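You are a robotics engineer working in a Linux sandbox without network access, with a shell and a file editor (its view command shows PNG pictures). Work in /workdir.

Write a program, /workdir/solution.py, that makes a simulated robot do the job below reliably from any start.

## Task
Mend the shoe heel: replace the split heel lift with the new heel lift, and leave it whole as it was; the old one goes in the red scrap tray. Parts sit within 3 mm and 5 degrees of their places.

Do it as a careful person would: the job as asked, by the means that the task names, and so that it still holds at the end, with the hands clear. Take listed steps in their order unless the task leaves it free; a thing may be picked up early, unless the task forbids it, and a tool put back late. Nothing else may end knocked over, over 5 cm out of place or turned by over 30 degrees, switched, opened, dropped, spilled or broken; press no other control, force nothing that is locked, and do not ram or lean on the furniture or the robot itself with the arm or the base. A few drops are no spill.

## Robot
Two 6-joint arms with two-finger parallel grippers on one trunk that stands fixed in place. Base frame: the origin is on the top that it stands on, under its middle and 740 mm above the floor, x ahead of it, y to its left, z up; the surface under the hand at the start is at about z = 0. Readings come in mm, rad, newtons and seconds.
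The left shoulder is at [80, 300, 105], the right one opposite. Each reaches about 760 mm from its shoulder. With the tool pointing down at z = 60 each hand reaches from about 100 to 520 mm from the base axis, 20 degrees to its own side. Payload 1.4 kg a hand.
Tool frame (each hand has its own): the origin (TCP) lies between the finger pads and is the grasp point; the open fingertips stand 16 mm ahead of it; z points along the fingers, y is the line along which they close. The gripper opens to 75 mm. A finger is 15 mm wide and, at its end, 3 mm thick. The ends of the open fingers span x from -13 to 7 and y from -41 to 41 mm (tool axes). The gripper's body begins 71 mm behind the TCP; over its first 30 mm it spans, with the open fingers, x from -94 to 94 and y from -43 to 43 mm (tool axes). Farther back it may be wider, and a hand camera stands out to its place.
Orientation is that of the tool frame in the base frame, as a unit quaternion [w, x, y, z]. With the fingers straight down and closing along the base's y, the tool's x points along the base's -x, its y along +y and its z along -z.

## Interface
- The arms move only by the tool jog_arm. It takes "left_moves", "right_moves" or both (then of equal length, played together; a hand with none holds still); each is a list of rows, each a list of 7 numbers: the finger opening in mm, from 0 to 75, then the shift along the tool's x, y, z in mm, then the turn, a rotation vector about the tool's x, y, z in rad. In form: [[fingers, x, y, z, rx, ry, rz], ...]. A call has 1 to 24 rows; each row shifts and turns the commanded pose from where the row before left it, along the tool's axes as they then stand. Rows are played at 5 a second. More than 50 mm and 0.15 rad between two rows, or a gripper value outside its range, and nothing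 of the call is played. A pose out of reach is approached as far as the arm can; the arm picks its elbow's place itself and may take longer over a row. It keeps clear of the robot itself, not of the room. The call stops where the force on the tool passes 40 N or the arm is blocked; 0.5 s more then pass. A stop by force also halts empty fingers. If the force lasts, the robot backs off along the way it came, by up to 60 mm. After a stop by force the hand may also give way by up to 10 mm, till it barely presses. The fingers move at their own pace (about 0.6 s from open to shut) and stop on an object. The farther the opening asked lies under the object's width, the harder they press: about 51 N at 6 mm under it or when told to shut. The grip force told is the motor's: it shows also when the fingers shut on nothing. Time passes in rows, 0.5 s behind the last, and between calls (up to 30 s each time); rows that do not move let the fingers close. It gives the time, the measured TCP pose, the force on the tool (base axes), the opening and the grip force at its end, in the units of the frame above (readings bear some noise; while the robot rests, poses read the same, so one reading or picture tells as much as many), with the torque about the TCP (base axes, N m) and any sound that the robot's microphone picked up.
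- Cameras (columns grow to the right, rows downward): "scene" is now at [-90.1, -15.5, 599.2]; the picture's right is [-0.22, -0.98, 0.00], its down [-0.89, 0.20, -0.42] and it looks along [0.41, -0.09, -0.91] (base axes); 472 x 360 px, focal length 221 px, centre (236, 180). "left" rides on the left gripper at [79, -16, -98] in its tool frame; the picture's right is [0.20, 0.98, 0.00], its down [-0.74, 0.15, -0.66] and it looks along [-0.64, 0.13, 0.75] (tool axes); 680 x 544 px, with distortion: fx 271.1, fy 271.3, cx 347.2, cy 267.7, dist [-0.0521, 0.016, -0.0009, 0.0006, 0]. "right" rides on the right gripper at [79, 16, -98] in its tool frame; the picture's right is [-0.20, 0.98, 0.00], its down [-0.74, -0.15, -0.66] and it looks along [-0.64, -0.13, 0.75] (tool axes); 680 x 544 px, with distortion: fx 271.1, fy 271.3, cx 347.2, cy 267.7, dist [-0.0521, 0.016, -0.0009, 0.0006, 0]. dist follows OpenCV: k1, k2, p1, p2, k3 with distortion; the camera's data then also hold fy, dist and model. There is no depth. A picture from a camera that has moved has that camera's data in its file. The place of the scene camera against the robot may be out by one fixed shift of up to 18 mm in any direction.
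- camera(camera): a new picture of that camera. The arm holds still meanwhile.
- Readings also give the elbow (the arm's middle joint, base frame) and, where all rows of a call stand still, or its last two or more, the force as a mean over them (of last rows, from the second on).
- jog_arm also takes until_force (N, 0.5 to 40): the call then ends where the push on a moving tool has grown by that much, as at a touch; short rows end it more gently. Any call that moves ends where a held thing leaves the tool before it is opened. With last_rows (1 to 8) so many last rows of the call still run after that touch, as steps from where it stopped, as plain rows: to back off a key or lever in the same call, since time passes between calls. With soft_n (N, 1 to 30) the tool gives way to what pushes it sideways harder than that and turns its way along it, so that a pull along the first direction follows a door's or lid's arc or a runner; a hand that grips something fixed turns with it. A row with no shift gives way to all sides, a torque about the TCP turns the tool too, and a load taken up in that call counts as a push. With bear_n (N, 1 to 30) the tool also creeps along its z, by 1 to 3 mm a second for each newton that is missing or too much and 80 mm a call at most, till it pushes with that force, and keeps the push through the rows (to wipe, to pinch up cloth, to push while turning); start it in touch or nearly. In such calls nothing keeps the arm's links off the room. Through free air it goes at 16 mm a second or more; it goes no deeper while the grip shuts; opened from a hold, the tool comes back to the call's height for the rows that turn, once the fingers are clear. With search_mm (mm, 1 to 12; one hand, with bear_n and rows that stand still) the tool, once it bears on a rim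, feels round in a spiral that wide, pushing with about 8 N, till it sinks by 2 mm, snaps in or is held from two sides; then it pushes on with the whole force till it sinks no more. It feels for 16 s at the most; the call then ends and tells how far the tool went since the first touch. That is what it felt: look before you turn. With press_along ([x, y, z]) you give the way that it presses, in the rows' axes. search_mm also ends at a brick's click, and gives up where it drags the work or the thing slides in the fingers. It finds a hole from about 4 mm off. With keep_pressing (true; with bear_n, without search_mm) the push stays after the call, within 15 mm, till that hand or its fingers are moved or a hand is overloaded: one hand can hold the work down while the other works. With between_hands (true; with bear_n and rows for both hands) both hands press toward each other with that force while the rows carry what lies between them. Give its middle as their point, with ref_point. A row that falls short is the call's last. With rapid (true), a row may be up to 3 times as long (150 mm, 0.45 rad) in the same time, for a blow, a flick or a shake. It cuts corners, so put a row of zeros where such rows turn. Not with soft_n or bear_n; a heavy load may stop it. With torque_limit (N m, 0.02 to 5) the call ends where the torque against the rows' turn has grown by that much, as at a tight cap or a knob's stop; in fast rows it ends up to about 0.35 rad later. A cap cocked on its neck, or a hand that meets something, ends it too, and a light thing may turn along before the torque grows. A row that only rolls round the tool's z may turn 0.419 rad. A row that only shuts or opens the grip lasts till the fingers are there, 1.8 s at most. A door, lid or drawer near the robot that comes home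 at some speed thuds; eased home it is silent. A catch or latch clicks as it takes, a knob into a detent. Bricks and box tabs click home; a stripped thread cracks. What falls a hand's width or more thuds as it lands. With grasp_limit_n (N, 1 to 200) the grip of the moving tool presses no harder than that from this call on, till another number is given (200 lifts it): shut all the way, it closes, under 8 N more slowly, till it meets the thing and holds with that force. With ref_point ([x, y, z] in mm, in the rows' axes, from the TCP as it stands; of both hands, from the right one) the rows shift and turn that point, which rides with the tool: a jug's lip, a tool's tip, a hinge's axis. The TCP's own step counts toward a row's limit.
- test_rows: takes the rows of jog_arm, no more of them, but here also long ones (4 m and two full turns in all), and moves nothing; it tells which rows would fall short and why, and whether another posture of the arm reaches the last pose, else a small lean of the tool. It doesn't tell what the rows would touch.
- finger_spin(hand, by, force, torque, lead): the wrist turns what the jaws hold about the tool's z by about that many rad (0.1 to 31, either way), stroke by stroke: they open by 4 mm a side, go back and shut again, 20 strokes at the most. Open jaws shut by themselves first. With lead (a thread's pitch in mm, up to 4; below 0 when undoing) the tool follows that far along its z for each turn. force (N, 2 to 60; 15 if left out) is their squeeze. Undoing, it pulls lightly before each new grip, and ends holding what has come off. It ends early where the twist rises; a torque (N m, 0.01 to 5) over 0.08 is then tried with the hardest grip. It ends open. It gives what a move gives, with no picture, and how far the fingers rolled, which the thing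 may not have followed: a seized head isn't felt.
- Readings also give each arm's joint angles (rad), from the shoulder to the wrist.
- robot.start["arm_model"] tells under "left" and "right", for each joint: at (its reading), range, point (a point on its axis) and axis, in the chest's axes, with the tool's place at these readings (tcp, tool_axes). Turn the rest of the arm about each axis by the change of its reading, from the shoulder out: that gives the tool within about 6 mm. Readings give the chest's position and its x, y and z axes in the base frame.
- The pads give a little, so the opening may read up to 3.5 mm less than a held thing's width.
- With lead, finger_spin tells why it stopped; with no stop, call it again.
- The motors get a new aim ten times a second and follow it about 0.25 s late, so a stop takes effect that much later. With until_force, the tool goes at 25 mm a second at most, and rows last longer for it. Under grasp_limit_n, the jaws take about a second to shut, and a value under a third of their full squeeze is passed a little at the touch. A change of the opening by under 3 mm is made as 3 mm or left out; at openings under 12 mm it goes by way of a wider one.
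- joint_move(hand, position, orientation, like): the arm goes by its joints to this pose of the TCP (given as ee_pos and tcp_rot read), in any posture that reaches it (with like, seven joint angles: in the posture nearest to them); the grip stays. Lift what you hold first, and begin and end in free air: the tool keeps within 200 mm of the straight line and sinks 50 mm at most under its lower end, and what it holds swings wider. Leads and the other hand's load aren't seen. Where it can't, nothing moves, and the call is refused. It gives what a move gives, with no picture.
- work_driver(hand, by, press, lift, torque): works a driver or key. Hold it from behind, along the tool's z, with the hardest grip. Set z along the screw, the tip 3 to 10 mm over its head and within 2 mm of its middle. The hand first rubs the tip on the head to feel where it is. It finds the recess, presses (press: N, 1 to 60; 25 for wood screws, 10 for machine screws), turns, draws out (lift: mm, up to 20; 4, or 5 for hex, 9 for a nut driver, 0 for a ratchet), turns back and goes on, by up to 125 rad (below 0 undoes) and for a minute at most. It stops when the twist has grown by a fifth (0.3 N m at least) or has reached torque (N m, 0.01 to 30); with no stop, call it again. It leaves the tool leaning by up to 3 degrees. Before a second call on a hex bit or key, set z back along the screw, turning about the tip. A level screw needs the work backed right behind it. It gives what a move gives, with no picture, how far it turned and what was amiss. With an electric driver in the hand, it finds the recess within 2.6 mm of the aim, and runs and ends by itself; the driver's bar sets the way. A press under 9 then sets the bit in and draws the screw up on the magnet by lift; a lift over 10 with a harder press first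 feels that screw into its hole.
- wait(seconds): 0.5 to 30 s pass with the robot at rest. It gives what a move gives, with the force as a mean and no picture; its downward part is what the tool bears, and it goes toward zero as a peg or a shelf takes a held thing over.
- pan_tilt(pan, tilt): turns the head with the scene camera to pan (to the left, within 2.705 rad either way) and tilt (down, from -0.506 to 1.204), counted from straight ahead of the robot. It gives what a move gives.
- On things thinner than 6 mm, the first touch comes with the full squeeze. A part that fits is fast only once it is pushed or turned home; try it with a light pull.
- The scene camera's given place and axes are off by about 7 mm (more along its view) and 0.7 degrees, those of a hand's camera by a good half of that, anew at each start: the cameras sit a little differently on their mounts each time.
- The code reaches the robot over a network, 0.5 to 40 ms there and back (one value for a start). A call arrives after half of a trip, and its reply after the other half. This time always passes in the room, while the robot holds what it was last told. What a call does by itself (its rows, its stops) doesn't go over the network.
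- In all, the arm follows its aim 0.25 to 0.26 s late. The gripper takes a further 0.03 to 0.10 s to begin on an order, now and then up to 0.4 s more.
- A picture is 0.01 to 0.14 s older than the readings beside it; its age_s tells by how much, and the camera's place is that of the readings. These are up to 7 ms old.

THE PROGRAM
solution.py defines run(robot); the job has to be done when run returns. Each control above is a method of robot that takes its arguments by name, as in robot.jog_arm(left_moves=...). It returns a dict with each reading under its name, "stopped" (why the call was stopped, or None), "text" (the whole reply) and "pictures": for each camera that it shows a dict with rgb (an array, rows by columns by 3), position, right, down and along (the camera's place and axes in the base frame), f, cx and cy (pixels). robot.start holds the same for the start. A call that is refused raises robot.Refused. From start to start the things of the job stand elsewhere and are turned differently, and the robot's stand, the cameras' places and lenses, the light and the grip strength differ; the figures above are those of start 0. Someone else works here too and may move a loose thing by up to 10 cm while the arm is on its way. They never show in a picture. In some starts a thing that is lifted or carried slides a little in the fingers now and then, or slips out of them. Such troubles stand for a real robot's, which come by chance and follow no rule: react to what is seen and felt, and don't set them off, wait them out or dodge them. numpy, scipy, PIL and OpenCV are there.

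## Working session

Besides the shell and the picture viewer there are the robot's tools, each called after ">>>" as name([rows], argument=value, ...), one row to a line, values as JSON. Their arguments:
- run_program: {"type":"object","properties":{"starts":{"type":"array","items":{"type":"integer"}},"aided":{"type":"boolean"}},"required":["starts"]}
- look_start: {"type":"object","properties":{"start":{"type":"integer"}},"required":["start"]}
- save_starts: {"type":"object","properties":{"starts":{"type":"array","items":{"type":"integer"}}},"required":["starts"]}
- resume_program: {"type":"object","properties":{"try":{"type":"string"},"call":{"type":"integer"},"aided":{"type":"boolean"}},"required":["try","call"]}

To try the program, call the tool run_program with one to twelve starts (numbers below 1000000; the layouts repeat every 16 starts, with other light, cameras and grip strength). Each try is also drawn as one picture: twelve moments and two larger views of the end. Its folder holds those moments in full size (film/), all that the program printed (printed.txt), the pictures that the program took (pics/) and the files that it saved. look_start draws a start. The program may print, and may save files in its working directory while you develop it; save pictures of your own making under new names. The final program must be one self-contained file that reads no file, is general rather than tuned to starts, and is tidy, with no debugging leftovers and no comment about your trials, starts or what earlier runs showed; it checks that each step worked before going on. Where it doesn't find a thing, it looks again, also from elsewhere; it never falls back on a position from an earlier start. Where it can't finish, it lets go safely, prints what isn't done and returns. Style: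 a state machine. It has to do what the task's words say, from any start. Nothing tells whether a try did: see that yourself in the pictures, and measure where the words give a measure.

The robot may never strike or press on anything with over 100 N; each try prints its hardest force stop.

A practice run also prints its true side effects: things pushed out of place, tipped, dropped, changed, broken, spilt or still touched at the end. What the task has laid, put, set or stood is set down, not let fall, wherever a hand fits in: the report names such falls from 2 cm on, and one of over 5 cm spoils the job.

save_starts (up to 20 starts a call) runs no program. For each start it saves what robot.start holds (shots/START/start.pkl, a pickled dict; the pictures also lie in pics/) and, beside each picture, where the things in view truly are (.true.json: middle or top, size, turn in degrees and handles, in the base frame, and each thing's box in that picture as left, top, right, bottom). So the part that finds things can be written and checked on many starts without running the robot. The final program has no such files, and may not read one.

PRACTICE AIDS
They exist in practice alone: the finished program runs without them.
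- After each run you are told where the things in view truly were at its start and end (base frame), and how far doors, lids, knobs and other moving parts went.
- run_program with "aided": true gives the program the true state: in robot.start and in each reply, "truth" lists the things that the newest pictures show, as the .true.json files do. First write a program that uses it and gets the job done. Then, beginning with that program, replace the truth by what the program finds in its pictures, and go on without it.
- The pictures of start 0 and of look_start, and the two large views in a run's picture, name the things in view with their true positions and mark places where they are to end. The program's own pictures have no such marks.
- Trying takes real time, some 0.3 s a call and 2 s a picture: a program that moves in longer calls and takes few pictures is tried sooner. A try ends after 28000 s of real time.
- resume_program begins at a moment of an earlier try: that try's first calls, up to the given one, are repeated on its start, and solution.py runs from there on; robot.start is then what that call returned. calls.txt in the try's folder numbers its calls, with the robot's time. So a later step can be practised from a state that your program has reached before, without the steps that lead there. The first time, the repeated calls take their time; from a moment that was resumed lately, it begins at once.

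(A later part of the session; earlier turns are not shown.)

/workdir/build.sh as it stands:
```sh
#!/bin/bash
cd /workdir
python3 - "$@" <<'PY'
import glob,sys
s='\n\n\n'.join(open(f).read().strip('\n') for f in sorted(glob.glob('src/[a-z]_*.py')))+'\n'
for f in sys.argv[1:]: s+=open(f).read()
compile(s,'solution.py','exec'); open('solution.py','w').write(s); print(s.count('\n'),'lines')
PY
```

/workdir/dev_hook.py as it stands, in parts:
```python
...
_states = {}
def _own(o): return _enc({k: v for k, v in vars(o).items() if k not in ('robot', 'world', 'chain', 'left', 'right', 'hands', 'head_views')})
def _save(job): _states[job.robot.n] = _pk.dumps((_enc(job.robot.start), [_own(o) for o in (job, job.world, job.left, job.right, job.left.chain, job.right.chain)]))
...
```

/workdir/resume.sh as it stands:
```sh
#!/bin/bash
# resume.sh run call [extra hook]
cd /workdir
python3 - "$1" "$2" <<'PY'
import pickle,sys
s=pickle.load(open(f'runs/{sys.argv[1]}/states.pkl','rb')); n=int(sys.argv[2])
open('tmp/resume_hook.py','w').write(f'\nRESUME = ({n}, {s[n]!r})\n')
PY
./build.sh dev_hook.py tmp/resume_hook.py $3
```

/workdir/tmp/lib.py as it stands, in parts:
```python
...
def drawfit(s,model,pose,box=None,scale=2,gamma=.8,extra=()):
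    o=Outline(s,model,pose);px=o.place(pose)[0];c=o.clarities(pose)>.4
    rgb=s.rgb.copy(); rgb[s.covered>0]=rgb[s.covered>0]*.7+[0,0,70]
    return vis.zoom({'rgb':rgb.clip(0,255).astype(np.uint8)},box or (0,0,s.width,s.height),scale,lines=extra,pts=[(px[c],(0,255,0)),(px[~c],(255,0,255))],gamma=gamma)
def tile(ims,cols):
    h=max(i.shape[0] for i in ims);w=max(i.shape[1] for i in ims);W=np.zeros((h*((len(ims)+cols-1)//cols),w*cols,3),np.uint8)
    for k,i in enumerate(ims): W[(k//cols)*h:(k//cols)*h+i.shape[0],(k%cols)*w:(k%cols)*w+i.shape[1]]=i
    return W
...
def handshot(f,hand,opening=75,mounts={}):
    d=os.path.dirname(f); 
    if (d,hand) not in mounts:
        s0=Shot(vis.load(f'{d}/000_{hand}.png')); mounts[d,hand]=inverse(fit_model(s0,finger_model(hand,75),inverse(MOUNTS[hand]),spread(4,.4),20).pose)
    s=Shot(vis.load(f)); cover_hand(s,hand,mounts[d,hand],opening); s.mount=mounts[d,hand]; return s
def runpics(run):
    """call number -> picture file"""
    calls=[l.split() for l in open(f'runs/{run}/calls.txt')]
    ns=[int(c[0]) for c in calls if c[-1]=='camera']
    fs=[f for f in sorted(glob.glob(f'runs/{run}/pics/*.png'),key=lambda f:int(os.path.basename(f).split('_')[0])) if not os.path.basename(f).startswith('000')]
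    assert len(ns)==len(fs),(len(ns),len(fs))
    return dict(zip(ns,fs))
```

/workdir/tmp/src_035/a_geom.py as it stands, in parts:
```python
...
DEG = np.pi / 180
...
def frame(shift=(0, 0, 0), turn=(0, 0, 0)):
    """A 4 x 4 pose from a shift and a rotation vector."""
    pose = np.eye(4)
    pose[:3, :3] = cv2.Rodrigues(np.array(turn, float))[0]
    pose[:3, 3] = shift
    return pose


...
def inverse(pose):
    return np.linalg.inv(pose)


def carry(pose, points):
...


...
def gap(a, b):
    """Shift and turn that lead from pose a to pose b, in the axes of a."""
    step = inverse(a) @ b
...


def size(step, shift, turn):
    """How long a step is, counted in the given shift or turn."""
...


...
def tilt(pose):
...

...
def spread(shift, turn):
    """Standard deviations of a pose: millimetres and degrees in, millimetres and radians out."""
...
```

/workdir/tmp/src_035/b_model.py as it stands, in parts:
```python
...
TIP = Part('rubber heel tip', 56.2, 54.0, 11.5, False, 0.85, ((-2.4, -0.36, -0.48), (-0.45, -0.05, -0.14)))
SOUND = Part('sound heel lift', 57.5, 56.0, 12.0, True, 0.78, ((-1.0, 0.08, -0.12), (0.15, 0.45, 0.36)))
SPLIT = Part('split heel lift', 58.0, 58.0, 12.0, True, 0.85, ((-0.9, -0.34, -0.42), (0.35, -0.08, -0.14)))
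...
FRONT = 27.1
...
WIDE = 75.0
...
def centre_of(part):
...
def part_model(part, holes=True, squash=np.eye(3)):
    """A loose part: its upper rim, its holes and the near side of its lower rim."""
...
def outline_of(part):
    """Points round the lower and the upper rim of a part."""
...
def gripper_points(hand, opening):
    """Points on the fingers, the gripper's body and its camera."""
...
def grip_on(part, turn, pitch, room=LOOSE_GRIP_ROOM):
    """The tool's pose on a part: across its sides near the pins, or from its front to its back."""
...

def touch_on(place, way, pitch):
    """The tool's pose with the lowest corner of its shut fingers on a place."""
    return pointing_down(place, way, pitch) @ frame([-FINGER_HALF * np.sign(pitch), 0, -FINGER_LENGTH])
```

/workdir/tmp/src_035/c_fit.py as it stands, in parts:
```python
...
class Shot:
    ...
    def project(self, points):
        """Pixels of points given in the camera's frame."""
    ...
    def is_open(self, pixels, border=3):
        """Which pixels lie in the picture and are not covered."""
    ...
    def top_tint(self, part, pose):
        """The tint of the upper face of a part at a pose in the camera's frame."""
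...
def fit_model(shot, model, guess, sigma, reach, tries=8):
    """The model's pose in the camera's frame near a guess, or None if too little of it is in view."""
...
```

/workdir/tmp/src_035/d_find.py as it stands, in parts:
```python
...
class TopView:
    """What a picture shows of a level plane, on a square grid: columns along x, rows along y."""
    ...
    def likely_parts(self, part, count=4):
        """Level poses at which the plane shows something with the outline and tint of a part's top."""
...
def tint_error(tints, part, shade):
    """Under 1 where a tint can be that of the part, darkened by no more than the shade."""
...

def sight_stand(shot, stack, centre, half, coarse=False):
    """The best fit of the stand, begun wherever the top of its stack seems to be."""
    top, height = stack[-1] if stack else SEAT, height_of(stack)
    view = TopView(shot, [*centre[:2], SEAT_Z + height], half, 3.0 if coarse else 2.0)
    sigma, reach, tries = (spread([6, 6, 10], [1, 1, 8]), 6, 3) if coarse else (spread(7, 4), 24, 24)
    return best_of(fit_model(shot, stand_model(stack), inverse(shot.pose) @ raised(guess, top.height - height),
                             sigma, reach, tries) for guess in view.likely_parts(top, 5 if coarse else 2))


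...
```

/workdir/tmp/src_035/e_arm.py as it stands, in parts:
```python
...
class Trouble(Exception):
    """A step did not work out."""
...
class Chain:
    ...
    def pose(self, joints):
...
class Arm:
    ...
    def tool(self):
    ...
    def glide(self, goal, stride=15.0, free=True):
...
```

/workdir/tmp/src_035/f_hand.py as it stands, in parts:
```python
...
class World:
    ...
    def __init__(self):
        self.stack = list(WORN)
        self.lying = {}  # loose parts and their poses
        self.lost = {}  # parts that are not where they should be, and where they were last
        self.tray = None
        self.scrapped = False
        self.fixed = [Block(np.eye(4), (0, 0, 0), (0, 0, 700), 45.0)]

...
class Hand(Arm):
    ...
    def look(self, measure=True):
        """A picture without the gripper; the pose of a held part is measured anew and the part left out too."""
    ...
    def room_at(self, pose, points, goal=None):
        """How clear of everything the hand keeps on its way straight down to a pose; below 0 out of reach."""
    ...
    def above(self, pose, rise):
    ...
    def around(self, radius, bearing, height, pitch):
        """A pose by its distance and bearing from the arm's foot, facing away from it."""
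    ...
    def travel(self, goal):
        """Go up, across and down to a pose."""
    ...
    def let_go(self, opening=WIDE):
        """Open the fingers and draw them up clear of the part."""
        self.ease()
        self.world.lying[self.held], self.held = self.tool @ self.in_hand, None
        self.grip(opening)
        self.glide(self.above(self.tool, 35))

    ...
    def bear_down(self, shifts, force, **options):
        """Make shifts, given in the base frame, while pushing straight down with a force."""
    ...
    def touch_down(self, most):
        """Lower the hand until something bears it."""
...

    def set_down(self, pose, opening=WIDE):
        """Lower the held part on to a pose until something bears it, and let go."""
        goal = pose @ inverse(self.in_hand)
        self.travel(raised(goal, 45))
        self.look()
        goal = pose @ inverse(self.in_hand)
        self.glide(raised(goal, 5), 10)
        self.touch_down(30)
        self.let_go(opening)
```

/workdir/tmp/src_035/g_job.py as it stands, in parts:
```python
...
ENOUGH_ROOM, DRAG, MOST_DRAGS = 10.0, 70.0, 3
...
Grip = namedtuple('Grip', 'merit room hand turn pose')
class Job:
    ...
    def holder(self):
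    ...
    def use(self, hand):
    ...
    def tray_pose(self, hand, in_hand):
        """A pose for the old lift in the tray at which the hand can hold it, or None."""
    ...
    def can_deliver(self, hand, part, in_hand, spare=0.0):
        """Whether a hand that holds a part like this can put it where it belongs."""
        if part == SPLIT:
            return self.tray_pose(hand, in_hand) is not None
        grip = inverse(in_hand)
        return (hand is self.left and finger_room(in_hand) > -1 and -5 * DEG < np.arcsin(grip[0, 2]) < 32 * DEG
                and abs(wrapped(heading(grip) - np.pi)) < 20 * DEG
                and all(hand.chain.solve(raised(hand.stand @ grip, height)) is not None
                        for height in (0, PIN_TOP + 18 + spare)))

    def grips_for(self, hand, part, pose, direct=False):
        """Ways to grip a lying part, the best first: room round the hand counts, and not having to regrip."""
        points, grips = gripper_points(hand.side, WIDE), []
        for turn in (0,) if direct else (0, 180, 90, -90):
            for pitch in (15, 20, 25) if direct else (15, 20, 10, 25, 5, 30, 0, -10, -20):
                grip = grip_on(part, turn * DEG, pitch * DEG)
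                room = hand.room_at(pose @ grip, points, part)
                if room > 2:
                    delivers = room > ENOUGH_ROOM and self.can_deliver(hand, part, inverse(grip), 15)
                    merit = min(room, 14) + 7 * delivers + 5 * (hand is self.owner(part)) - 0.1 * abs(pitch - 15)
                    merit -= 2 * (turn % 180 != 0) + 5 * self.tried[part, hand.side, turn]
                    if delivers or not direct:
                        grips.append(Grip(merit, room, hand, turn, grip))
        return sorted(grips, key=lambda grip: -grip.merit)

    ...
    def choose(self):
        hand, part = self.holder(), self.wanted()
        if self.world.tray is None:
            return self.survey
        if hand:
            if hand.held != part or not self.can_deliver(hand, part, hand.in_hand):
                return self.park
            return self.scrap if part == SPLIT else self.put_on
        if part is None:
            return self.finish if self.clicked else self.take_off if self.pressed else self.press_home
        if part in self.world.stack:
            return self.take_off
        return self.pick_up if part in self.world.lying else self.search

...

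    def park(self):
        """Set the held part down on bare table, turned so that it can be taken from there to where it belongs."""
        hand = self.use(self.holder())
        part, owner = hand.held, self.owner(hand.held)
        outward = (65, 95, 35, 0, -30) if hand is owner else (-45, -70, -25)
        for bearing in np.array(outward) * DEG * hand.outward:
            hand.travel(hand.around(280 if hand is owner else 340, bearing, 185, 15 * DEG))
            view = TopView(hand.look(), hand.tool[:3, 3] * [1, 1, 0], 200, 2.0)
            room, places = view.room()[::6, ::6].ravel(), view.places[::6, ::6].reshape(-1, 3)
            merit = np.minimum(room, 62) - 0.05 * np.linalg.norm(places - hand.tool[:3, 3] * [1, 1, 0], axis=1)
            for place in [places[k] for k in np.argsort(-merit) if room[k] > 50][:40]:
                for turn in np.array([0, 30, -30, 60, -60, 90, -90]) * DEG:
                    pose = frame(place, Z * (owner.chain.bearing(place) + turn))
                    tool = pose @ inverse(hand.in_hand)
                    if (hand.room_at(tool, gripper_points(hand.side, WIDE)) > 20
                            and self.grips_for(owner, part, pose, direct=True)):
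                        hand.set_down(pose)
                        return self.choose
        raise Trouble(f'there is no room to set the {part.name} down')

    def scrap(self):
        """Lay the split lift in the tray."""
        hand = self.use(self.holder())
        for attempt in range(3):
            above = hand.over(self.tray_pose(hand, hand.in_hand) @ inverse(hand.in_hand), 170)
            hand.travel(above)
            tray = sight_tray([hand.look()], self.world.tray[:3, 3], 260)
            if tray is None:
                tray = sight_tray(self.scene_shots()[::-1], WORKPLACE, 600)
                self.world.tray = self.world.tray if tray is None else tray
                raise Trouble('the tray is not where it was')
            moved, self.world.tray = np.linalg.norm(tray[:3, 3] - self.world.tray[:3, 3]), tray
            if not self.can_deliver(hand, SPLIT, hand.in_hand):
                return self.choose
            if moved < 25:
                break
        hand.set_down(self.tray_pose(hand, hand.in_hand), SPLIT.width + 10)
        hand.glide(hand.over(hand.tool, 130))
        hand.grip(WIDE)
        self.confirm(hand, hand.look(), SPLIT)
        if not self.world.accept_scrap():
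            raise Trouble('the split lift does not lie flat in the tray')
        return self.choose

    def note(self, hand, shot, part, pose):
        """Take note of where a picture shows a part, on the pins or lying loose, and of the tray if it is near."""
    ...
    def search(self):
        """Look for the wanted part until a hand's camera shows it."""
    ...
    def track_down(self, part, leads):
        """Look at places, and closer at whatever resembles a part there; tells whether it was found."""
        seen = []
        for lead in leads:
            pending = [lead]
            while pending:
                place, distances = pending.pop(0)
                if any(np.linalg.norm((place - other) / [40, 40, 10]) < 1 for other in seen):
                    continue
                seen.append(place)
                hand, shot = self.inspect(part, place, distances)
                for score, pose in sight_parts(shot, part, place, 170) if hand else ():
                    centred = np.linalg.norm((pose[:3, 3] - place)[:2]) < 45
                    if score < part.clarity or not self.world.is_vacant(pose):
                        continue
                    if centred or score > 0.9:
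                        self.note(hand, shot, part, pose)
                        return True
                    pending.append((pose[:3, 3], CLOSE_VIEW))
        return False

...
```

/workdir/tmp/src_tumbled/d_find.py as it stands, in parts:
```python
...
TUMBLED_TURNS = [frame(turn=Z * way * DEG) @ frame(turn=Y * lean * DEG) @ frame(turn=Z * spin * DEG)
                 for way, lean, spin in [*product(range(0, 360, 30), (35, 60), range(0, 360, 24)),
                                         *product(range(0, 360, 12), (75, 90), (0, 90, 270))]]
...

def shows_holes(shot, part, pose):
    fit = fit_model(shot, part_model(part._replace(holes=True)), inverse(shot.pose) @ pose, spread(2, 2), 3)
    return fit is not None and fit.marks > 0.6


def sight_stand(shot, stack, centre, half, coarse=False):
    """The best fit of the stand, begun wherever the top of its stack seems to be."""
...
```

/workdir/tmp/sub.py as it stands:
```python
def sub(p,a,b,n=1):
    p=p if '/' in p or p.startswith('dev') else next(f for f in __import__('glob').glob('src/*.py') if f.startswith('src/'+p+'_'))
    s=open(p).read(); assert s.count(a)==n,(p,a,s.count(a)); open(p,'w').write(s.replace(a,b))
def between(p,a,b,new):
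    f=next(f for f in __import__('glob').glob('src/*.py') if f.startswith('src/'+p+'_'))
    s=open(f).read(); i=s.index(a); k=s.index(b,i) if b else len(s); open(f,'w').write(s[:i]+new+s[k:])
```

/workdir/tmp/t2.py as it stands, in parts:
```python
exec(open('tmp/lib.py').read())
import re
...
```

```bash
cd /workdir && cp tmp/src_tumbled/d_find.py tmp/d_find_exp.py && cat > tmp/t.py <<'EOF'
exec(open('tmp/lib.py').read()); exec(open('tmp/d_find_exp.py').read())
fs=[f for f in sorted(glob.glob('runs/034_start99/pics/*.png')) if '/000' not in f][-9:]; ims=[]
for f in fs:
    hand=f.split('_')[-1][:-4]
    s=handshot(f,hand); s.shade=1; c=np.array([329,-98,26.])
    px=s.project(carry(inverse(s.pose),c))
    if not s.is_open(px,20): print(f[-14:],'not in view'); continue
    view=TopView(s,c,50,3.0); T=[t for t in TUMBLED_TURNS if t[:3,2]@view.ray<-0.25]
    votes=np.array([view.votes(SPLIT,t) for t in T]); 
    order=np.argsort(-votes.reshape(len(T),-1).max(axis=1))[:30]; res=[]
    for k in order:
        at=np.unravel_index(votes[k].argmax(),votes[k].shape)
        g=frame(view.places[at])@T[k]@frame(-Z*12)
        f_=fit_model(s,part_model(SPLIT),inverse(s.pose)@g,spread(10,20),8)
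        if f_: res.append((f_.score+0.3*f_.marks,f_,g,votes[k].max(),list(order).index(k)))
    res.sort(key=lambda r:-r[0])
    for _,f_,g,v,rank in res[:2]:
        p=s.pose@f_.pose
        print(f[-14:],f'rank{rank} v{v:.2f}/{votes.max():.2f} {f_.score:.2f} m{f_.marks:.2f} n{f_.count} {carry(p,centre_of(SPLIT)).round()} t{tilt(g)/DEG:.0f}>{tilt(p)/DEG:.0f} h{np.arctan2(p[1,2],p[0,2])/DEG:.0f} {s.top_tint(SPLIT,f_.pose)}')
    x,y=px.astype(int); x=int(np.clip(x,80,600)); y=int(np.clip(y,80,464))
    ims.append(np.asarray(drawfit(s,part_model(SPLIT),res[0][1].pose,(x-80,y-80,x+80,y+80),2)))
cv2.imwrite('tmp/v.png',tile(ims,4)[...,::-1])
EOF
time python3 - < tmp/t.py
```

```text
/100_right.png rank27 v0.51/0.63 0.74 m0.96 n75 [329. -84.  23.] t60>74 h-49 [-0.96 -0.02 -0.04]
/100_right.png rank22 v0.52/0.63 0.64 m0.46 n77 [327. -78.  23.] t35>51 h-85 [-0.92 -0.03 -0.06]
s/108_left.png rank1 v0.72/0.73 0.86 m0.55 n89 [ 324. -119.   28.] t90>91 h132 [-0.89 -0.07 -0.15]
s/108_left.png rank18 v0.58/0.73 0.73 m0.59 n88 [ 328. -115.   34.] t75>68 h-21 [-0.46 -0.16 -0.2 ]
/115_right.png rank27 v0.47/0.55 0.94 m0.98 n90 [328. -96.  33.] t60>90 h-46 [-0.65 -0.07 -0.12]
/115_right.png rank2 v0.54/0.55 0.94 m0.98 n90 [328. -96.  33.] t75>90 h-46 [-0.65 -0.07 -0.12]
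/118_right.png not in view
/121_right.png rank11 v0.59/0.63 0.87 m0.58 n88 [331. -89.  33.] t90>90 h-47 [-0.88 -0.04 -0.08]
/121_right.png rank22 v0.55/0.63 0.86 m0.58 n88 [331. -89.  33.] t75>90 h-47 [-0.88 -0.04 -0.08]
/123_right.png rank8 v0.60/0.76 0.95 m0.98 n84 [328. -95.  33.] t90>92 h-47 [-0.71 -0.08 -0.15]
/123_right.png rank20 v0.56/0.76 0.95 m0.98 n84 [328. -95.  33.] t75>92 h-47 [-0.71 -0.08 -0.15]
s/130_left.png rank27 v0.48/0.63 0.87 m0.58 n88 [ 323. -118.   32.] t75>91 h133 [-0.81 -0.07 -0.13]
s/130_left.png rank14 v0.52/0.63 0.87 m0.58 n88 [ 323. -118.   32.] t90>91 h133 [-0.81 -0.07 -0.13]
/135_right.png rank4 v0.48/0.53 0.89 m0.91 n70 [328. -93.  34.] t60>90 h-46 [-0.77 -0.05 -0.11]
/135_right.png rank3 v0.49/0.53 0.89 m0.91 n70 [328. -92.  33.] t75>90 h-46 [-0.77 -0.05 -0.11]
/138_right.png not in view
real	0m11.981s
user	0m11.961s
sys	0m0.120s
```

View /workdir/tmp/v.png

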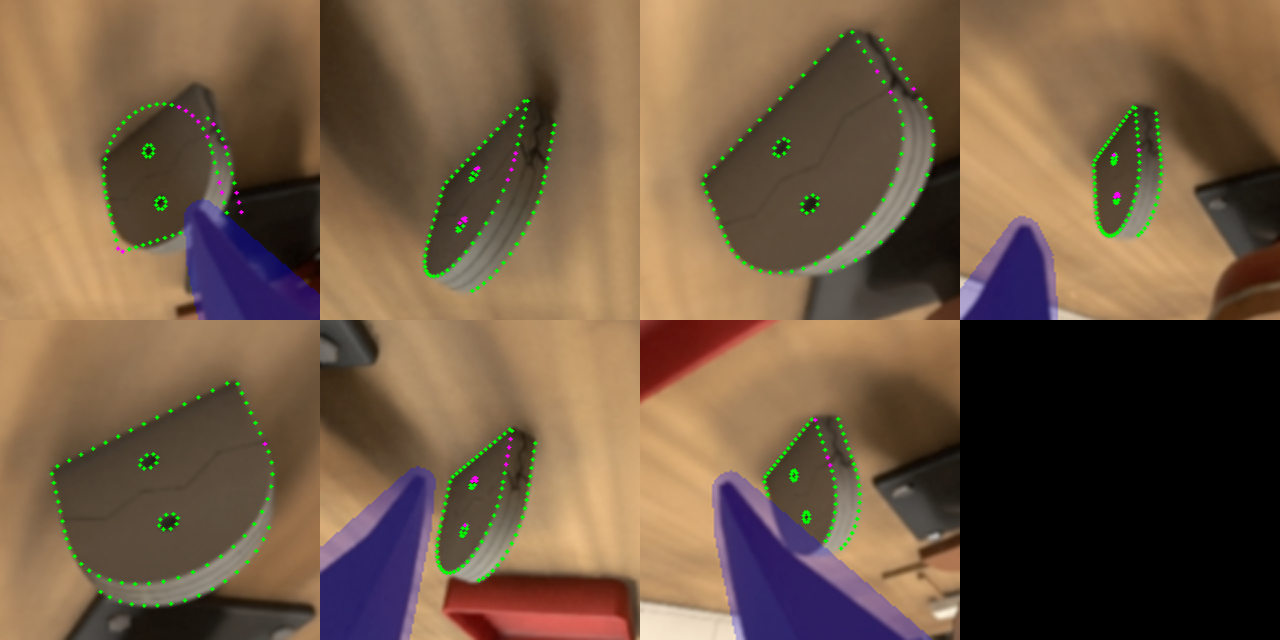

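```bash
cd /workdir && cat > tmp/exp_find.py <<'EOF'
GLOW = [[0, 0, 0], [0, 0.14, 0.14]]
def tumbled_turns(lean, ray):
    ways, spins = (range(0, 360, 12), (0, 90, 270)) if lean > 70 else (range(0, 360, 30), range(0, 360, 24))
    turns = [frame(turn=Z * way * DEG) @ frame(turn=Y * lean * DEG) @ frame(turn=Z * spin * DEG) for way, spin in product(ways, spins)]
    return [turn for turn in turns if turn[:3, 2] @ ray < -0.25]
def sight_tumbled(shot, part, centre, half):
    part, guesses = part._replace(tint=np.add(part.tint, GLOW)), []
    for x, y in product(np.array([-0.6, 0, 0.6]) * half, repeat=2):
        view = TopView(shot, centre + [x, y, 26], 0.55 * half, 3.0)
        for lean in (35, 60, 75, 90):
            turns = tumbled_turns(lean, view.ray)
            guesses += view.likely_parts(part, 2, turns, 15) if turns else []
    fits = [fit_model(shot, part_model(part), inverse(shot.pose) @ guess, spread(10, 20), 8) for guess in guesses]
    out=[(fit.score,fit.marks,fit.count,shot.pose@fit.pose,tint_error(shot.top_tint(part, fit.pose), part, shot.shade)) for fit in fits if fit and fit.count>50 and fit.score>0.82]
    return sorted(out,key=lambda r:-r[0])
EOF
cat > tmp/t.py <<'EOF'
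exec(open('tmp/lib.py').read()); exec(open('tmp/d_find_exp.py').read()); exec(open('tmp/exp_find.py').read())
import re
def views(run,lo,hi):
    P=runpics(run); n=0; out=[]
    for l in open(f'runs/{run}/log.txt'):
        m=re.match(r'\s+#(\d+) camera',l)
        if m: n=int(m[1])
        m=re.match(r'\s+inspect .*\[(.*)\] (left|right)',l)
        if m and lo<=n<=hi: out.append((n,P[n],np.array(m[1].split(),float),m[2]))
    return out
for run,part,lo,hi,true in (('033_start99',SPLIT,0,9999,(329,-98,29)),('033_start106',SOUND,73,9999,(352,314,22))):
    V=views(run,lo,hi); 
    if part==SPLIT:
        n0=max(int(m[1]) for m in re.finditer(r'== scrap.*#(\d+)',open(f'runs/{run}/log.txt').read())); V=[v for v in V if v[0]>n0]
    for n,f,c,hand in V[:26]:
        s=handshot(f,hand); s.shade=1; t=time.time(); r=sight_tumbled(s,part,c*[1,1,0],170); seen=[]; txt=[]
        for sc,m,cnt,p,te in r:
            ce=carry(p,centre_of(part)); low=carry(p,outline_of(part))[:,2].min()
            if any(np.linalg.norm(ce-o)<15 for o in seen) or te>1 or m<0.68: continue
            seen.append(ce); txt.append(f"{'OK' if np.linalg.norm(ce-true)<32 else 'xx'} {sc:.2f} m{m:.2f} n{cnt} t{tilt(p)/DEG:.0f} low{low:.0f} {ce.round()}")
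        print(run[4:],n,hand[0],int(np.linalg.norm((c-true)[:2])),f'{time.time()-t:.0f}s',' | '.join(txt[:3]),flush=True)
EOF
time python3 - < tmp/t.py
```

```text
start99 81 r 50 7s 
start99 89 r 125 6s xx 0.83 m0.74 n91 t50 low-4 [ 527. -304.   26.]
start99 91 r 74 6s 
start99 93 r 56 7s 
start99 95 r 134 6s 
start99 97 r 152 6s 
start99 102 l 241 6s 
start99 106 r 226 7s 
start99 111 l 272 6s 
start99 116 r 146 6s OK 0.96 m0.93 n61 t88 low-0 [332. -93.  29.]
start99 118 r 188 6s 
start99 120 r 188 7s 
start99 122 r 124 7s 
start99 124 r 80 7s 
start99 126 r 159 6s 
start99 128 r 141 7s 
start99 130 r 284 7s 
start99 132 r 423 7s 
start99 134 r 519 7s 
start99 138 l 149 6s 
start99 142 r 113 6s 
start99 145 r 343 7s 
start99 147 r 536 7s 
start99 149 r 666 7s 
start99 154 l 261 7s 
start99 156 l 328 7s 
start106 75 l 44 5s 
start106 83 l 29 6s 
start106 85 l 79 6s 
start106 87 l 117 5s 
start106 89 l 130 5s 
start106 91 l 55 5s OK 0.85 m0.91 n85 t35 low-3 [362. 319.  19.]
start106 93 l 267 6s 
start106 95 l 179 7s 
start106 97 l 387 5s 
start106 100 l 327 5s 
start106 102 l 186 6s 
start106 104 l 244 6s 
start106 106 l 266 6s 
start106 108 l 266 6s 
start106 110 l 337 6s xx 0.85 m0.74 n68 t102 low-8 [247.  38.  22.]
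start106 112 l 409 6s 
start106 114 l 273 6s 
start106 116 l 123 7s 
start106 118 l 253 5s 
start106 120 l 387 4s 
start106 124 r 358 6s 
start106 128 l 158 6s OK 0.94 m0.98 n91 t35 low-3 [364. 320.  18.]
start106 130 l 132 5s 
start106 132 l 331 4s 
start106 134 l 507 4s 
start106 138 r 461 6s 
real	5m17.151s
user	5m16.989s
sys	0m0.228s
```

```bash
cd /workdir && cat > tmp/t2.py <<'EOF'
exec(open('tmp/t.py').read().split('for run,part')[0])
ims=[]
for run,part,ns,true in (('033_start106',SOUND,(75,83,85,87,89,116),(357,317,20)),('033_start99',SPLIT,(81,91,93,95,122,124),(329,-98,29))):
    for n,f,c,hand in views(run,0,9999):
        if n not in ns: continue
        s=handshot(f,hand); s.shade=1; px=s.project(carry(inverse(s.pose),true)); x,y=px.astype(int); x=int(np.clip(x,80,600)); y=int(np.clip(y,80,464))
        im=cv2.imread(f)[y-80:y+80,x-80:x+80]; im=cv2.resize(im,None,fx=1.3,fy=1.3); cv2.putText(im,str(n),(3,14),0,.5,(255,255,255)); ims.append(im)
cv2.imwrite('tmp/v.png',tile(ims,6))
EOF
python3 - < tmp/t2.py
```

```text
(no output)
```

View /workdir/tmp/v.png

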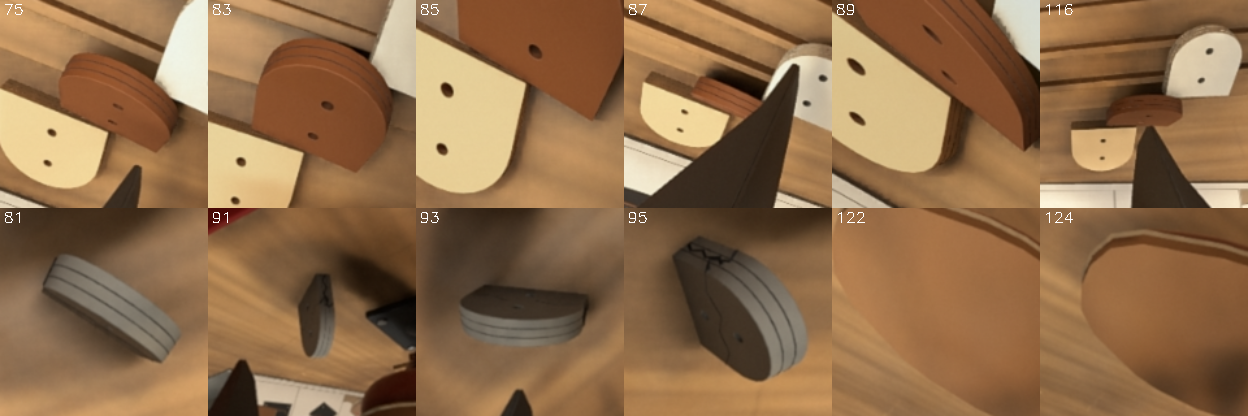

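```bash
cd /workdir && for d in runs/030_* runs/032_*; do grep -q "Not done" $d/printed.txt && { echo $d; cut -c1-400 $d/printed.txt; }; done; for d in 027_start16 027_start28 027_start31 028_start33 028_start35 028_start37 028_start39 030_start50 030_start54 030_start59 036_start141 036_start149; do echo "== $d"; grep -n -B1 "slipped" runs/$d/log.txt | cut -c1-110 | head -2;  awk '/slipped/{f=1} f&&/tracked/{print; exit}' runs/$d/log.txt; done
```

```text
runs/030_start59
take_off: the rubber heel tip slipped out of the fingers
search: the sound heel lift is nowhere to be seen
search: the sound heel lift is nowhere to be seen
Not done: put the sound heel lift on; put the rubber heel tip on; press the tip home; check the mended heel.
survey:rubber#0 take_off:rubber#10! recover:sound#22 take_off:sound#25 park:sound#36 take_off:split#45 scrap:split#67 pick_up:new#79 put_on:new#93 pick_up:sound#108 search:sound#111 pick_up:sound#134 search:sound#136 pick_up:sound#158 search:sound#160 pick_up:sound#182 search:sound#184 pick_up:sound#204 search:sound#206 pick_up:sound#226 search:sound#228 pick_up:sound#250 search:sound#253 pick_up:
== 027_start16
190-   #119 179.2 jog_arm left 6 [282.4, 557.0, 61.3] F [-0.04, -0.42, -1.54] T [0.05, 0.0, -0.02] g 0.0 39.3 
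191:   !! Trouble('the sound heel lift slipped out of the fingers') 
== 027_start28
114-   #76 113.2 jog_arm right 10 [198.2, -33.9, 171.6] F [-1.48, -1.8, -2.1] T [0.02, 0.04, -0.03] g 0.0 38.7
115:   !! Trouble('the split heel lift slipped out of the fingers') 
== 027_start31
292-   #172 247.3 jog_arm left 6 [186.5, 565.1, 63.2] F [0.33, 0.64, -1.24] T [0.06, -0.01, 0.02] g 0.0 31.1 {
293:   !! Trouble('the rubber heel tip slipped out of the fingers') 
== 028_start33
187-   #120 186.1 jog_arm left 24 [289.9, 224.1, 181.6] F [0.0, 0.6, -2.3] T [0.02, -0.04, 0.02] g 0.0 42.2 {'
188:   !! Trouble('the new heel lift slipped out of the fingers') 
== 028_start35
152-   #99 153.9 jog_arm left 20 [263.0, 234.0, 123.0] F [-1.5, 0.0, -1.7] T [-0.02, -0.02, 0.03] g 0.0 44.2 {
153:   !! Trouble('the new heel lift slipped out of the fingers') 
== 028_start37
38-   #27 41.0 jog_arm left 23 [306.1, 122.7, 193.9] F [-0.8, -0.1, -1.3] T [-0.02, 0.0, -0.04] g 43.0 0.0 {'s
39:   !! Trouble('the rubber heel tip slipped out of the fingers') 
== 028_start39
24-   #20 33.2 jog_arm left 6 [201.6, 78.2, 158.8] F [-0.99, 1.03, -1.38] T [-0.04, 0.0, 0.02] g 3.1 0.0 {'sto
25:   !! Trouble('the rubber heel tip slipped out of the fingers') 
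== 030_start50
255-   #154 225.2 jog_arm left 23 [335.1, 152.8, 167.7] F [0.0, 0.0, -2.2] T [0.0, -0.04, 0.01] g 0.0 42.0 {'s
256:   !! Trouble('the sound heel lift slipped out of the fingers') 
== 030_start54
146-   #97 148.8 jog_arm left 6 [363.5, 178.0, 61.7] F [-0.32, 0.05, -1.26] T [0.01, -0.03, -0.02] g 0.0 12.4 
147:   !! Trouble('the new heel lift slipped out of the fingers') 
== 030_start59
26-   #22 35.6 jog_arm left 5 [249.8, 59.0, 189.9] F [-1.56, 1.68, -2.11] T [-0.06, -0.02, 0.03] g 0.0 40.6 {'
27:   !! Trouble('the rubber heel tip slipped out of the fingers') 
== 036_start141
313-   #183 287.6 jog_arm left 23 [347.1, 169.1, 86.1] F [0.4, 0.5, -1.0] T [0.02, -0.09, 0.0] g 0.0 37.5 {'st
314:   !! Trouble('the rubber heel tip slipped out of the fingers') 
    tracked rubber heel tip True [347.  194.9   1.5]
== 036_start149
218-   #134 213.4 jog_arm left 6 [99.4, 612.0, 72.6] F [-0.22, 0.11, -1.3] T [0.04, -0.01, 0.0] g 0.0 24.7 {'s
219:   !! Trouble('the sound heel lift slipped out of the fingers') 
    tracked sound heel lift True [ 93.2 582.1   0.4]
```

```bash
cd /workdir && cat > tmp/t2.py <<'EOF'
exec(open('tmp/lib.py').read())
import re
ims=[]
for run in sorted(glob.glob('runs/03[13]_*')):
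    run=run[5:]; L=open(f'runs/{run}/log.txt').read().split('\n'); 
    try: P=runpics(run)
    except AssertionError: continue
    for i,l in enumerate(L):
        m=re.search(r'DROP (\w+).*, (\d+)\)\]',l)
        if m and int(m[2])>160 and m[1] in('sound','new','rubber'):
            n=None; last=None
            for k in L[i:]:
                c=re.match(r'\s+#(\d+) camera',k)
                if c: n=int(c[1])
                if re.match(r'\s+part '+m[1],k): last=n
                if re.match(r'\s+held '+m[1],k) and last: break
            if last:
                im=cv2.imread(P[last])[150:430,190:500]; cv2.putText(im,f'{run[4:]} {m[1]} flipped',(3,14),0,.5,(255,255,255)); ims.append(im)
run='036_start144'; P=runpics(run); L=open(f'runs/{run}/log.txt').read().split('\n'); last={}
for k in L:
    c=re.match(r'\s+#(\d+) camera',k)
    if c: n=int(c[1])
    c=re.match(r'\s+part (\w+)',k)
    if c: lp=(c[1],n)
    if k.startswith('== put_on'): last[lp[0]]=lp[1]
for name,n in last.items():
    im=cv2.imread(P[n])[150:430,190:500]; cv2.putText(im,f'{name} upright',(3,14),0,.5,(255,255,255)); ims.append(im)
cv2.imwrite('tmp/v.png',tile(ims,4))
EOF
python3 - < tmp/t2.py
```

```text
(no output)
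```

View /workdir/tmp/v.png

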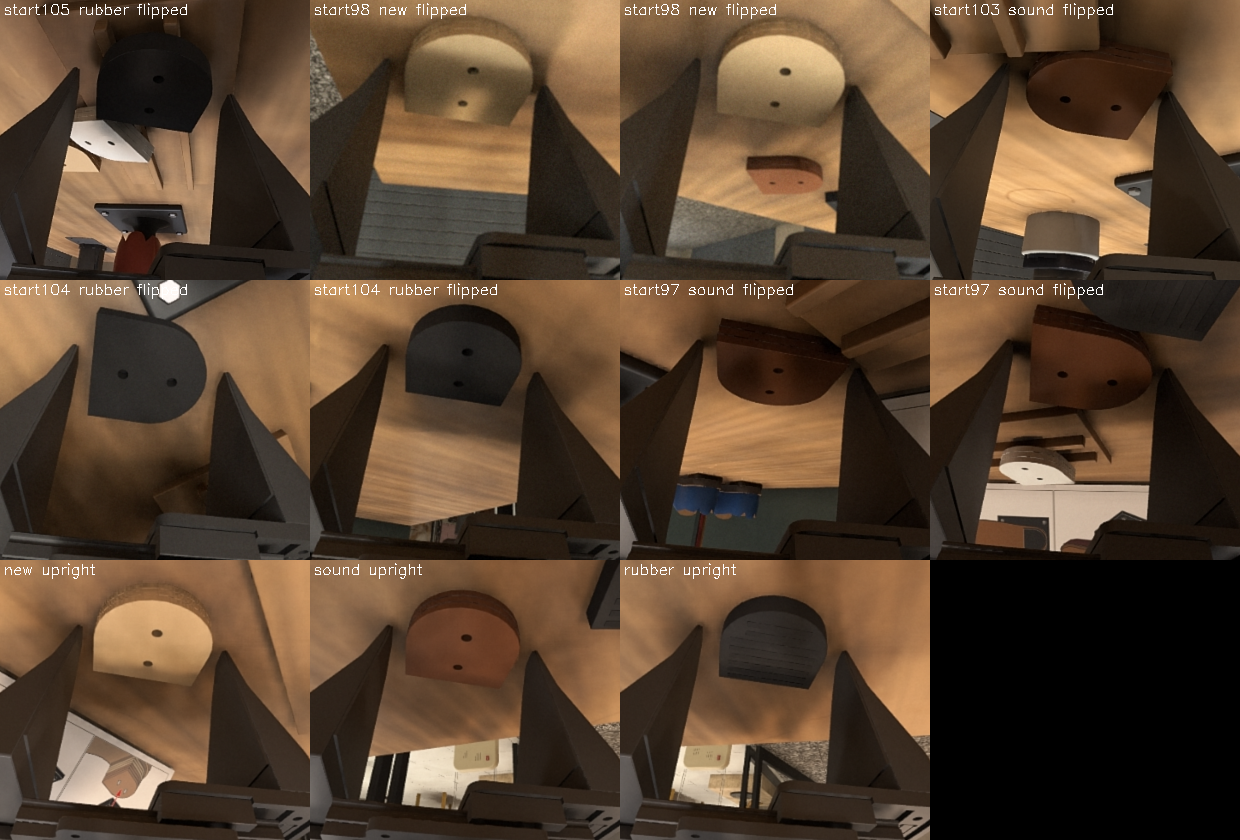

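```bash
cd /workdir && tail -1 runs/033_start104/printed.txt | cut -c1-1500; tail -1 runs/031_start105/printed.txt | cut -c1-900; python3 - <<'PY'
exec(open('tmp/sub.py').read())
sub('b','''def touch_on(place, way, pitch):''','''def turning_grip():
    """A grip on the tip that leans back, so that tilting the hand forward stands the tip on its round edge."""
    return frame(12 * X) @ grip_on(TIP, 0.0, -25 * DEG)


def touch_on(place, way, pitch):''')
sub('d','''def sight_stand(''','''def shows_holes(shot, part, pose):
    fit = fit_model(shot, part_model(part._replace(holes=True)), inverse(shot.pose) @ pose, spread(2, 2), 3)
    return fit is not None and fit.marks > 0.6


def sight_stand(''')
sub('f','''        self.tray = None
        self.scrapped = False
''','''        self.upturned = None  # the tip, while its holes face up
        self.tray = None
        self.scrapped = False
''')
sub('f','''    def set_down(self, pose, opening=WIDE):
        """Lower the held part on to a pose until something bears it, and let go."""
''','''    def lower(self, pose):
        """Lower the held part on to a pose until something bears it."""
''')
sub('f','''        self.touch_down(30)
        self.let_go(opening)''','''        self.touch_down(30)''')
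sub('g','''        hand.set_down(self.tray_pose(hand, hand.in_hand), SPLIT.width + 10)
''','''        hand.lower(self.tray_pose(hand, hand.in_hand))
        hand.let_go(SPLIT.width + 10)
''')
between('g','    def park(self):','    def scrap(self):','''    def bare_places(self, hand, radius, bearings):
        """Places on the table with nothing near them, as a hand's camera finds them, the roomiest first."""
        for bearing in np.array(bearings) * DEG * hand.outward:
            hand.travel(hand.around(radius, bearing, 185, 15 * DEG))
            view = TopView(hand.look(), hand.tool[:3, 3] * [1, 1, 0], 200, 2.0)
            room, places = view.room()[::6, ::6].ravel(), view.places[::6, ::6].reshape(-1, 3)
            merit = np.minimum(room, 62) - 0.05 * np.linalg.norm(places - hand.tool[:3, 3] * [1, 1, 0], axis=1)
            yield from [places[k] for k in np.argsort(-merit) if room[k] > 50][:40]

    def park(self):
        """Set the held part down on bare table, turned so that it can be taken from there to where it belongs."""
        hand = self.use(self.holder())
        part, owner = hand.held, self.owner(hand.held)
        radius, bearings = (280, (65, 95, 35, 0, -30)) if hand is owner else (340, (-45, -70, -25))
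        for place in self.bare_places(hand, radius, bearings):
            for turn in np.array([0, 30, -30, 60, -60, 90, -90]) * DEG:
                pose = frame(place, Z * (owner.chain.bearing(place) + turn))
                if (hand.room_at(pose @ inverse(hand.in_hand), gripper_points(hand.side, WIDE)) > 20
                        and self.grips_for(owner, part, pose, direct=True)):
                    hand.lower(pose)
                    hand.let_go()
                    return self.choose
        raise Trouble(f'there is no room to set the {part.name} down')

    def turn_over(self):
        """Stand the upturned tip on its edge and draw it on until it swings over in a light grip."""
        hand = self.use(self.holder())
        for place in self.bare_places(hand, 380, (65, 95, 35, 0, -30)):
            way = frame(place, Z * hand.chain.bearing(place))
            pose = way @ frame([20, 0, TIP.length - FRONT], -Y * 82 * DEG)
            if hand.room_at(pose @ inverse(hand.in_hand), gripper_points(hand.side, WIDE)) > 20:
                hand.lower(pose)
                hand.bear_down([-4 * way[:3, 0]] * 9, 6, grasp_limit_n=10)
                hand.let_go()
                self.world.lying[TIP] = way
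                return self.choose
        raise Trouble('there is no room to turn the tip over')

''')
sub('g','''        grip = inverse(in_hand)
        return (hand is self.left''','''        grip = inverse(in_hand)
        if part == self.world.upturned:
            return size(gap(grip, turning_grip()), 8, 8 * DEG) < 1
        return (hand is self.left''')
between('g','        points, grips = gripper_points(hand.side, WIDE), []','        return sorted(grips','''        points, grips = gripper_points(hand.side, WIDE), []
        turns, pitches = ((0,), (15, 20, 25)) if direct else ((0, 180, 90, -90), (15, 20, 10, 25, 5, 30, 0, -10, -20))
        ways = [(turn, pitch, grip_on(part, turn * DEG, pitch * DEG)) for turn, pitch in product(turns, pitches)]
        for turn, pitch, grip in ways + [(0, -25, turning_grip())] * (part == self.world.upturned):
            room = hand.room_at(pose @ grip, points, part)
            if room > 2:
                delivers = room > ENOUGH_ROOM and self.can_deliver(hand, part, inverse(grip), 15)
                merit = min(room, 14) + 7 * delivers + 5 * (hand is self.owner(part)) - 0.1 * abs(pitch - 15)
                merit -= 2 * (turn % 180 != 0) + 5 * self.tried[part, hand.side, turn]
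                if delivers or not direct:
                    grips.append(Grip(merit, room, hand, turn, grip))
''')
sub('g','''            return self.scrap if part == SPLIT else self.put_on
''','''            return self.scrap if part == SPLIT else self.turn_over if part == self.world.upturned else self.put_on
''')
sub('g','''                    if centred or score > 0.9:
                        self.note(hand, shot, part, pose)
''','''                    if centred or score > 0.9:
                        self.note(hand, shot, part, pose)
                        if part == TIP:
                            self.world.upturned = TIP if shows_holes(shot, TIP, pose) else None
''')
sub('f','''        self.grip(opening)
        self.glide(self.above(self.tool, 35))''','''        self.grip(opening)
        self.glide(self.above(self.tool, 35))''')
PY
./resume.sh 033_start104 325; grep -n "grasp_limit" -r src
```

```text
survey:rubber#0 take_off:rubber#10 park:rubber#25 [DROP [278. 217. 171.] -> [([323.0, 228.0, 11.0], -38, 169)]]! recover:rubber#29 search:rubber#32 take_off:sound#44 park:sound#57 [DROP [207. 535. 114.] -> [([226.0, 515.0, 6.0], 52, 0)]]! recover:sound#62 search:sound#65 take_off:split#67 scrap:split#89 pick_up:new#105 draw_out:new#109 pick_up:new#124 draw_out:new#129 pick_up:new#138 park:new#149 pick_up:new#160 put_on:new#171 pick_up:sound#189 put_on:sound#215 [DROP [294. 293.  71.] -> [([323.0, 327.0, 22.0], -20, 0)]]! recover:sound#219 search:sound#222 pick_up:sound#224 park:sound#243 pick_up:sound#254 put_on:sound#267 pick_up:rubber#287 park:rubber#306! recover:rubber#313 park:rubber#315 [DROP [180. 553. 117.] -> [([185.0, 560.0, 6.0], 23, 180)]]! recover:rubber#320 search:rubber#323 pick_up:rubber#325 put_on:rubber#338! recover:rubber#351 put_on:rubber#353!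 recover:rubber#365 put_on:rubber#367! recover:rubber#379 put_on:rubber#381! recover:rubber#391 put_on:rubber#393! recover:rubber#407 park:rubber#409 recover:rubber#419
survey:rubber#0 take_off:rubber#10 park:rubber#24 [DROP [347. 396. 189.] -> [([314.0, 314.0, 22.0], -110, 180)]]! recover:rubber#28 search:rubber#31 take_off:sound#33 park:sound#44 take_off:split#53 scrap:split#74 [DROP [298. -71. 190.] -> [([464.0, -59.0, 6.0], 70, 0)]]! recover:split#78 search:split#81 pick_up:rubber#97 park:rubber#112 pick_up:split#122 search:split#124 pick_up:rubber#138 park:rubber#151 pick_up:split#160 search:split#162 pick_up:split#172 search:split#175 pick_up:split#187! recover:split#194 pick_up:split#197 search:split#199 pick_up:rubber#215 park:rubber#228 pick_up:split#237! recover:split#243 pick_up:split#246 search:split#248 pick_up:split#264 search:split#266 pick_up:split#268 search:split#270 pick_up:split#280 search:split#282 pick_up:split#291 search:split#293 pick_up:split#311! recover:split#315 pick_up:split#318 search:split#320 pick_up:split#398! recover:sp
1765 lines
src/g_job.py:255:                hand.bear_down([-4 * way[:3, 0]] * 9, 6, grasp_limit_n=10)
```

```bash
cd /workdir && python3 - <<'PY'
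exec(open('tmp/sub.py').read())
sub('g',", 6, grasp_limit_n=10)",", 6)")
PY
./resume.sh 033_start104 325
```

```text
1765 lines
```

>>> resume_program(try="033_start104", call=325, aided=true)

```text
start 104: the program crashed; ended at 502 s after 0 calls; force stops 0; side effects: none; picture: runs/037_start104/film.png
truly, at the start (base frame, mm): new heel lift middle [171.0, 220.0, 12.0], turned 117.0 degrees; sound heel lift middle [250.0, 171.0, 120.0], turned -90.0 degrees; rubber heel tip middle [250.0, 170.0, 132.0], turned -90.0 degrees; split heel lift middle [250.0, 171.0, 108.0], turned -90.0 degrees; red scrap tray top [320.0, -200.0, 4.0], turned -90.0 degrees; leaflet middle [551.0, 323.0, 133.0], turned -109.0 degrees; red scrap tray middle [320.0, -200.0, 15.0], turned -90.0 degrees; lift board middle [310.0, 400.0, 8.0], turned -90.0 degrees; mended loafer middle [578.0, -287.0, 44.0], turned -82.0 degrees; narrow heel lift middle [312.0, 450.0, 22.0], turned 0.0 degrees; mended loafer middle [682.0, -273.0, 44.0], turned -82.0 degrees
truly, at the end (base frame, mm): new heel lift middle [250.0, 171.0, 108.0], turned -89.0 degrees; sound heel lift middle [250.0, 171.0, 120.0], turned -90.0 degrees; rubber heel tip middle [185.0, 560.0, 6.0], turned 23.0 degrees; split heel lift middle [326.0, -203.0, 10.0], turned -163.0 degrees; red scrap tray top [320.0, -200.0, 4.0], turned -90.0 degrees; narrow heel lift middle [313.0, 450.0, 22.0], turned 0.0 degrees; lift board middle [312.0, 400.0, 8.0], turned -90.0 degrees; leaflet middle [551.0, 323.0, 133.0], turned -109.0 degrees

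Traceback (most recent call last):
  File "solution.py", line 1761, in run
    try: FIRST(job) if FIRST else job.run()
                                  ~~~~~~~^^
  File "solution.py", line 1172, in run
    state = state()
  File "solution.py", line 1727, in w
    _save(self); _p(f'== {name} {part.name if part else ""} t={self.robot.t} #{self.robot.n}'); _seq.append(f'{name}:{part.name.split()[0] if part else ""}#{self.robot.n}')
    ~~~~~^^^^^^
  File "solution.py", line 1751, in _save
    def _save(job): _states[job.robot.n] = _pk.dumps((_enc(job.robot.start), [_own(o) for o in (job, job.world, job.left, job.right, job.left.chain, job.right.chain)]))
                                           ~~~~~~~~~^^^^^^^^^^^^^^^^^^^^^^^^^^^^^^^^^^^^^^^^^^^^^^^^^^^^^^^^^^^^^^^^^^^^^^^^^^^^^^^^^^^^^^^^^^^^^^^^^^^^^^^^^^^^^^^^^^^^
_pickle.PicklingError: Can't pickle <class '<run_path>.Job'>: import of module '<run_path>' failed
```

```bash
cd /workdir && sed -i "s/'hands', 'head_views')/'hands', 'head_views', 'survey')/" dev_hook.py && ./resume.sh 033_start104 325
```

```text
1765 lines
```

>>> resume_program(try="033_start104", call=325, aided=true)

```text
start 104: the program ran to its end; ended at 652 s after 114 calls; force stops 0; side effects: none; picture: runs/038_start104/film.png
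truly, at the start (base frame, mm): new heel lift middle [171.0, 220.0, 12.0], turned 117.0 degrees; sound heel lift middle [250.0, 171.0, 120.0], turned -90.0 degrees; rubber heel tip middle [250.0, 170.0, 132.0], turned -90.0 degrees; split heel lift middle [250.0, 171.0, 108.0], turned -90.0 degrees; red scrap tray top [320.0, -200.0, 4.0], turned -90.0 degrees; leaflet middle [551.0, 323.0, 133.0], turned -109.0 degrees; red scrap tray middle [320.0, -200.0, 15.0], turned -90.0 degrees; lift board middle [310.0, 400.0, 8.0], turned -90.0 degrees; mended loafer middle [578.0, -287.0, 44.0], turned -82.0 degrees; narrow heel lift middle [312.0, 450.0, 22.0], turned 0.0 degrees; mended loafer middle [682.0, -273.0, 44.0], turned -82.0 degrees
truly, at the end (base frame, mm): new heel lift middle [250.0, 171.0, 108.0], turned -89.0 degrees; sound heel lift middle [250.0, 171.0, 120.0], turned -90.0 degrees; rubber heel tip middle [250.0, 170.0, 132.0], turned -90.0 degrees; split heel lift middle [326.0, -203.0, 10.0], turned -163.0 degrees; red scrap tray top [320.0, -200.0, 4.0], turned -90.0 degrees; narrow heel lift middle [313.0, 450.0, 22.0], turned 0.0 degrees; lift board middle [312.0, 400.0, 8.0], turned -90.0 degrees
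park: the left hand met something
recover: the rubber heel tip slipped out of the fingers
The heel is mended and the split lift lies in the tray.
pick_up:rubber#325 turn_over:rubber#338 pick_up:rubber#352 search:rubber#354 pick_up:rubber#365 park:rubber#379! recover:rubber#385! recover:rubber#387 search:rubber#390 pick_up:rubber#392 put_on:rubber#403 press_home:#422 finish:#435
```

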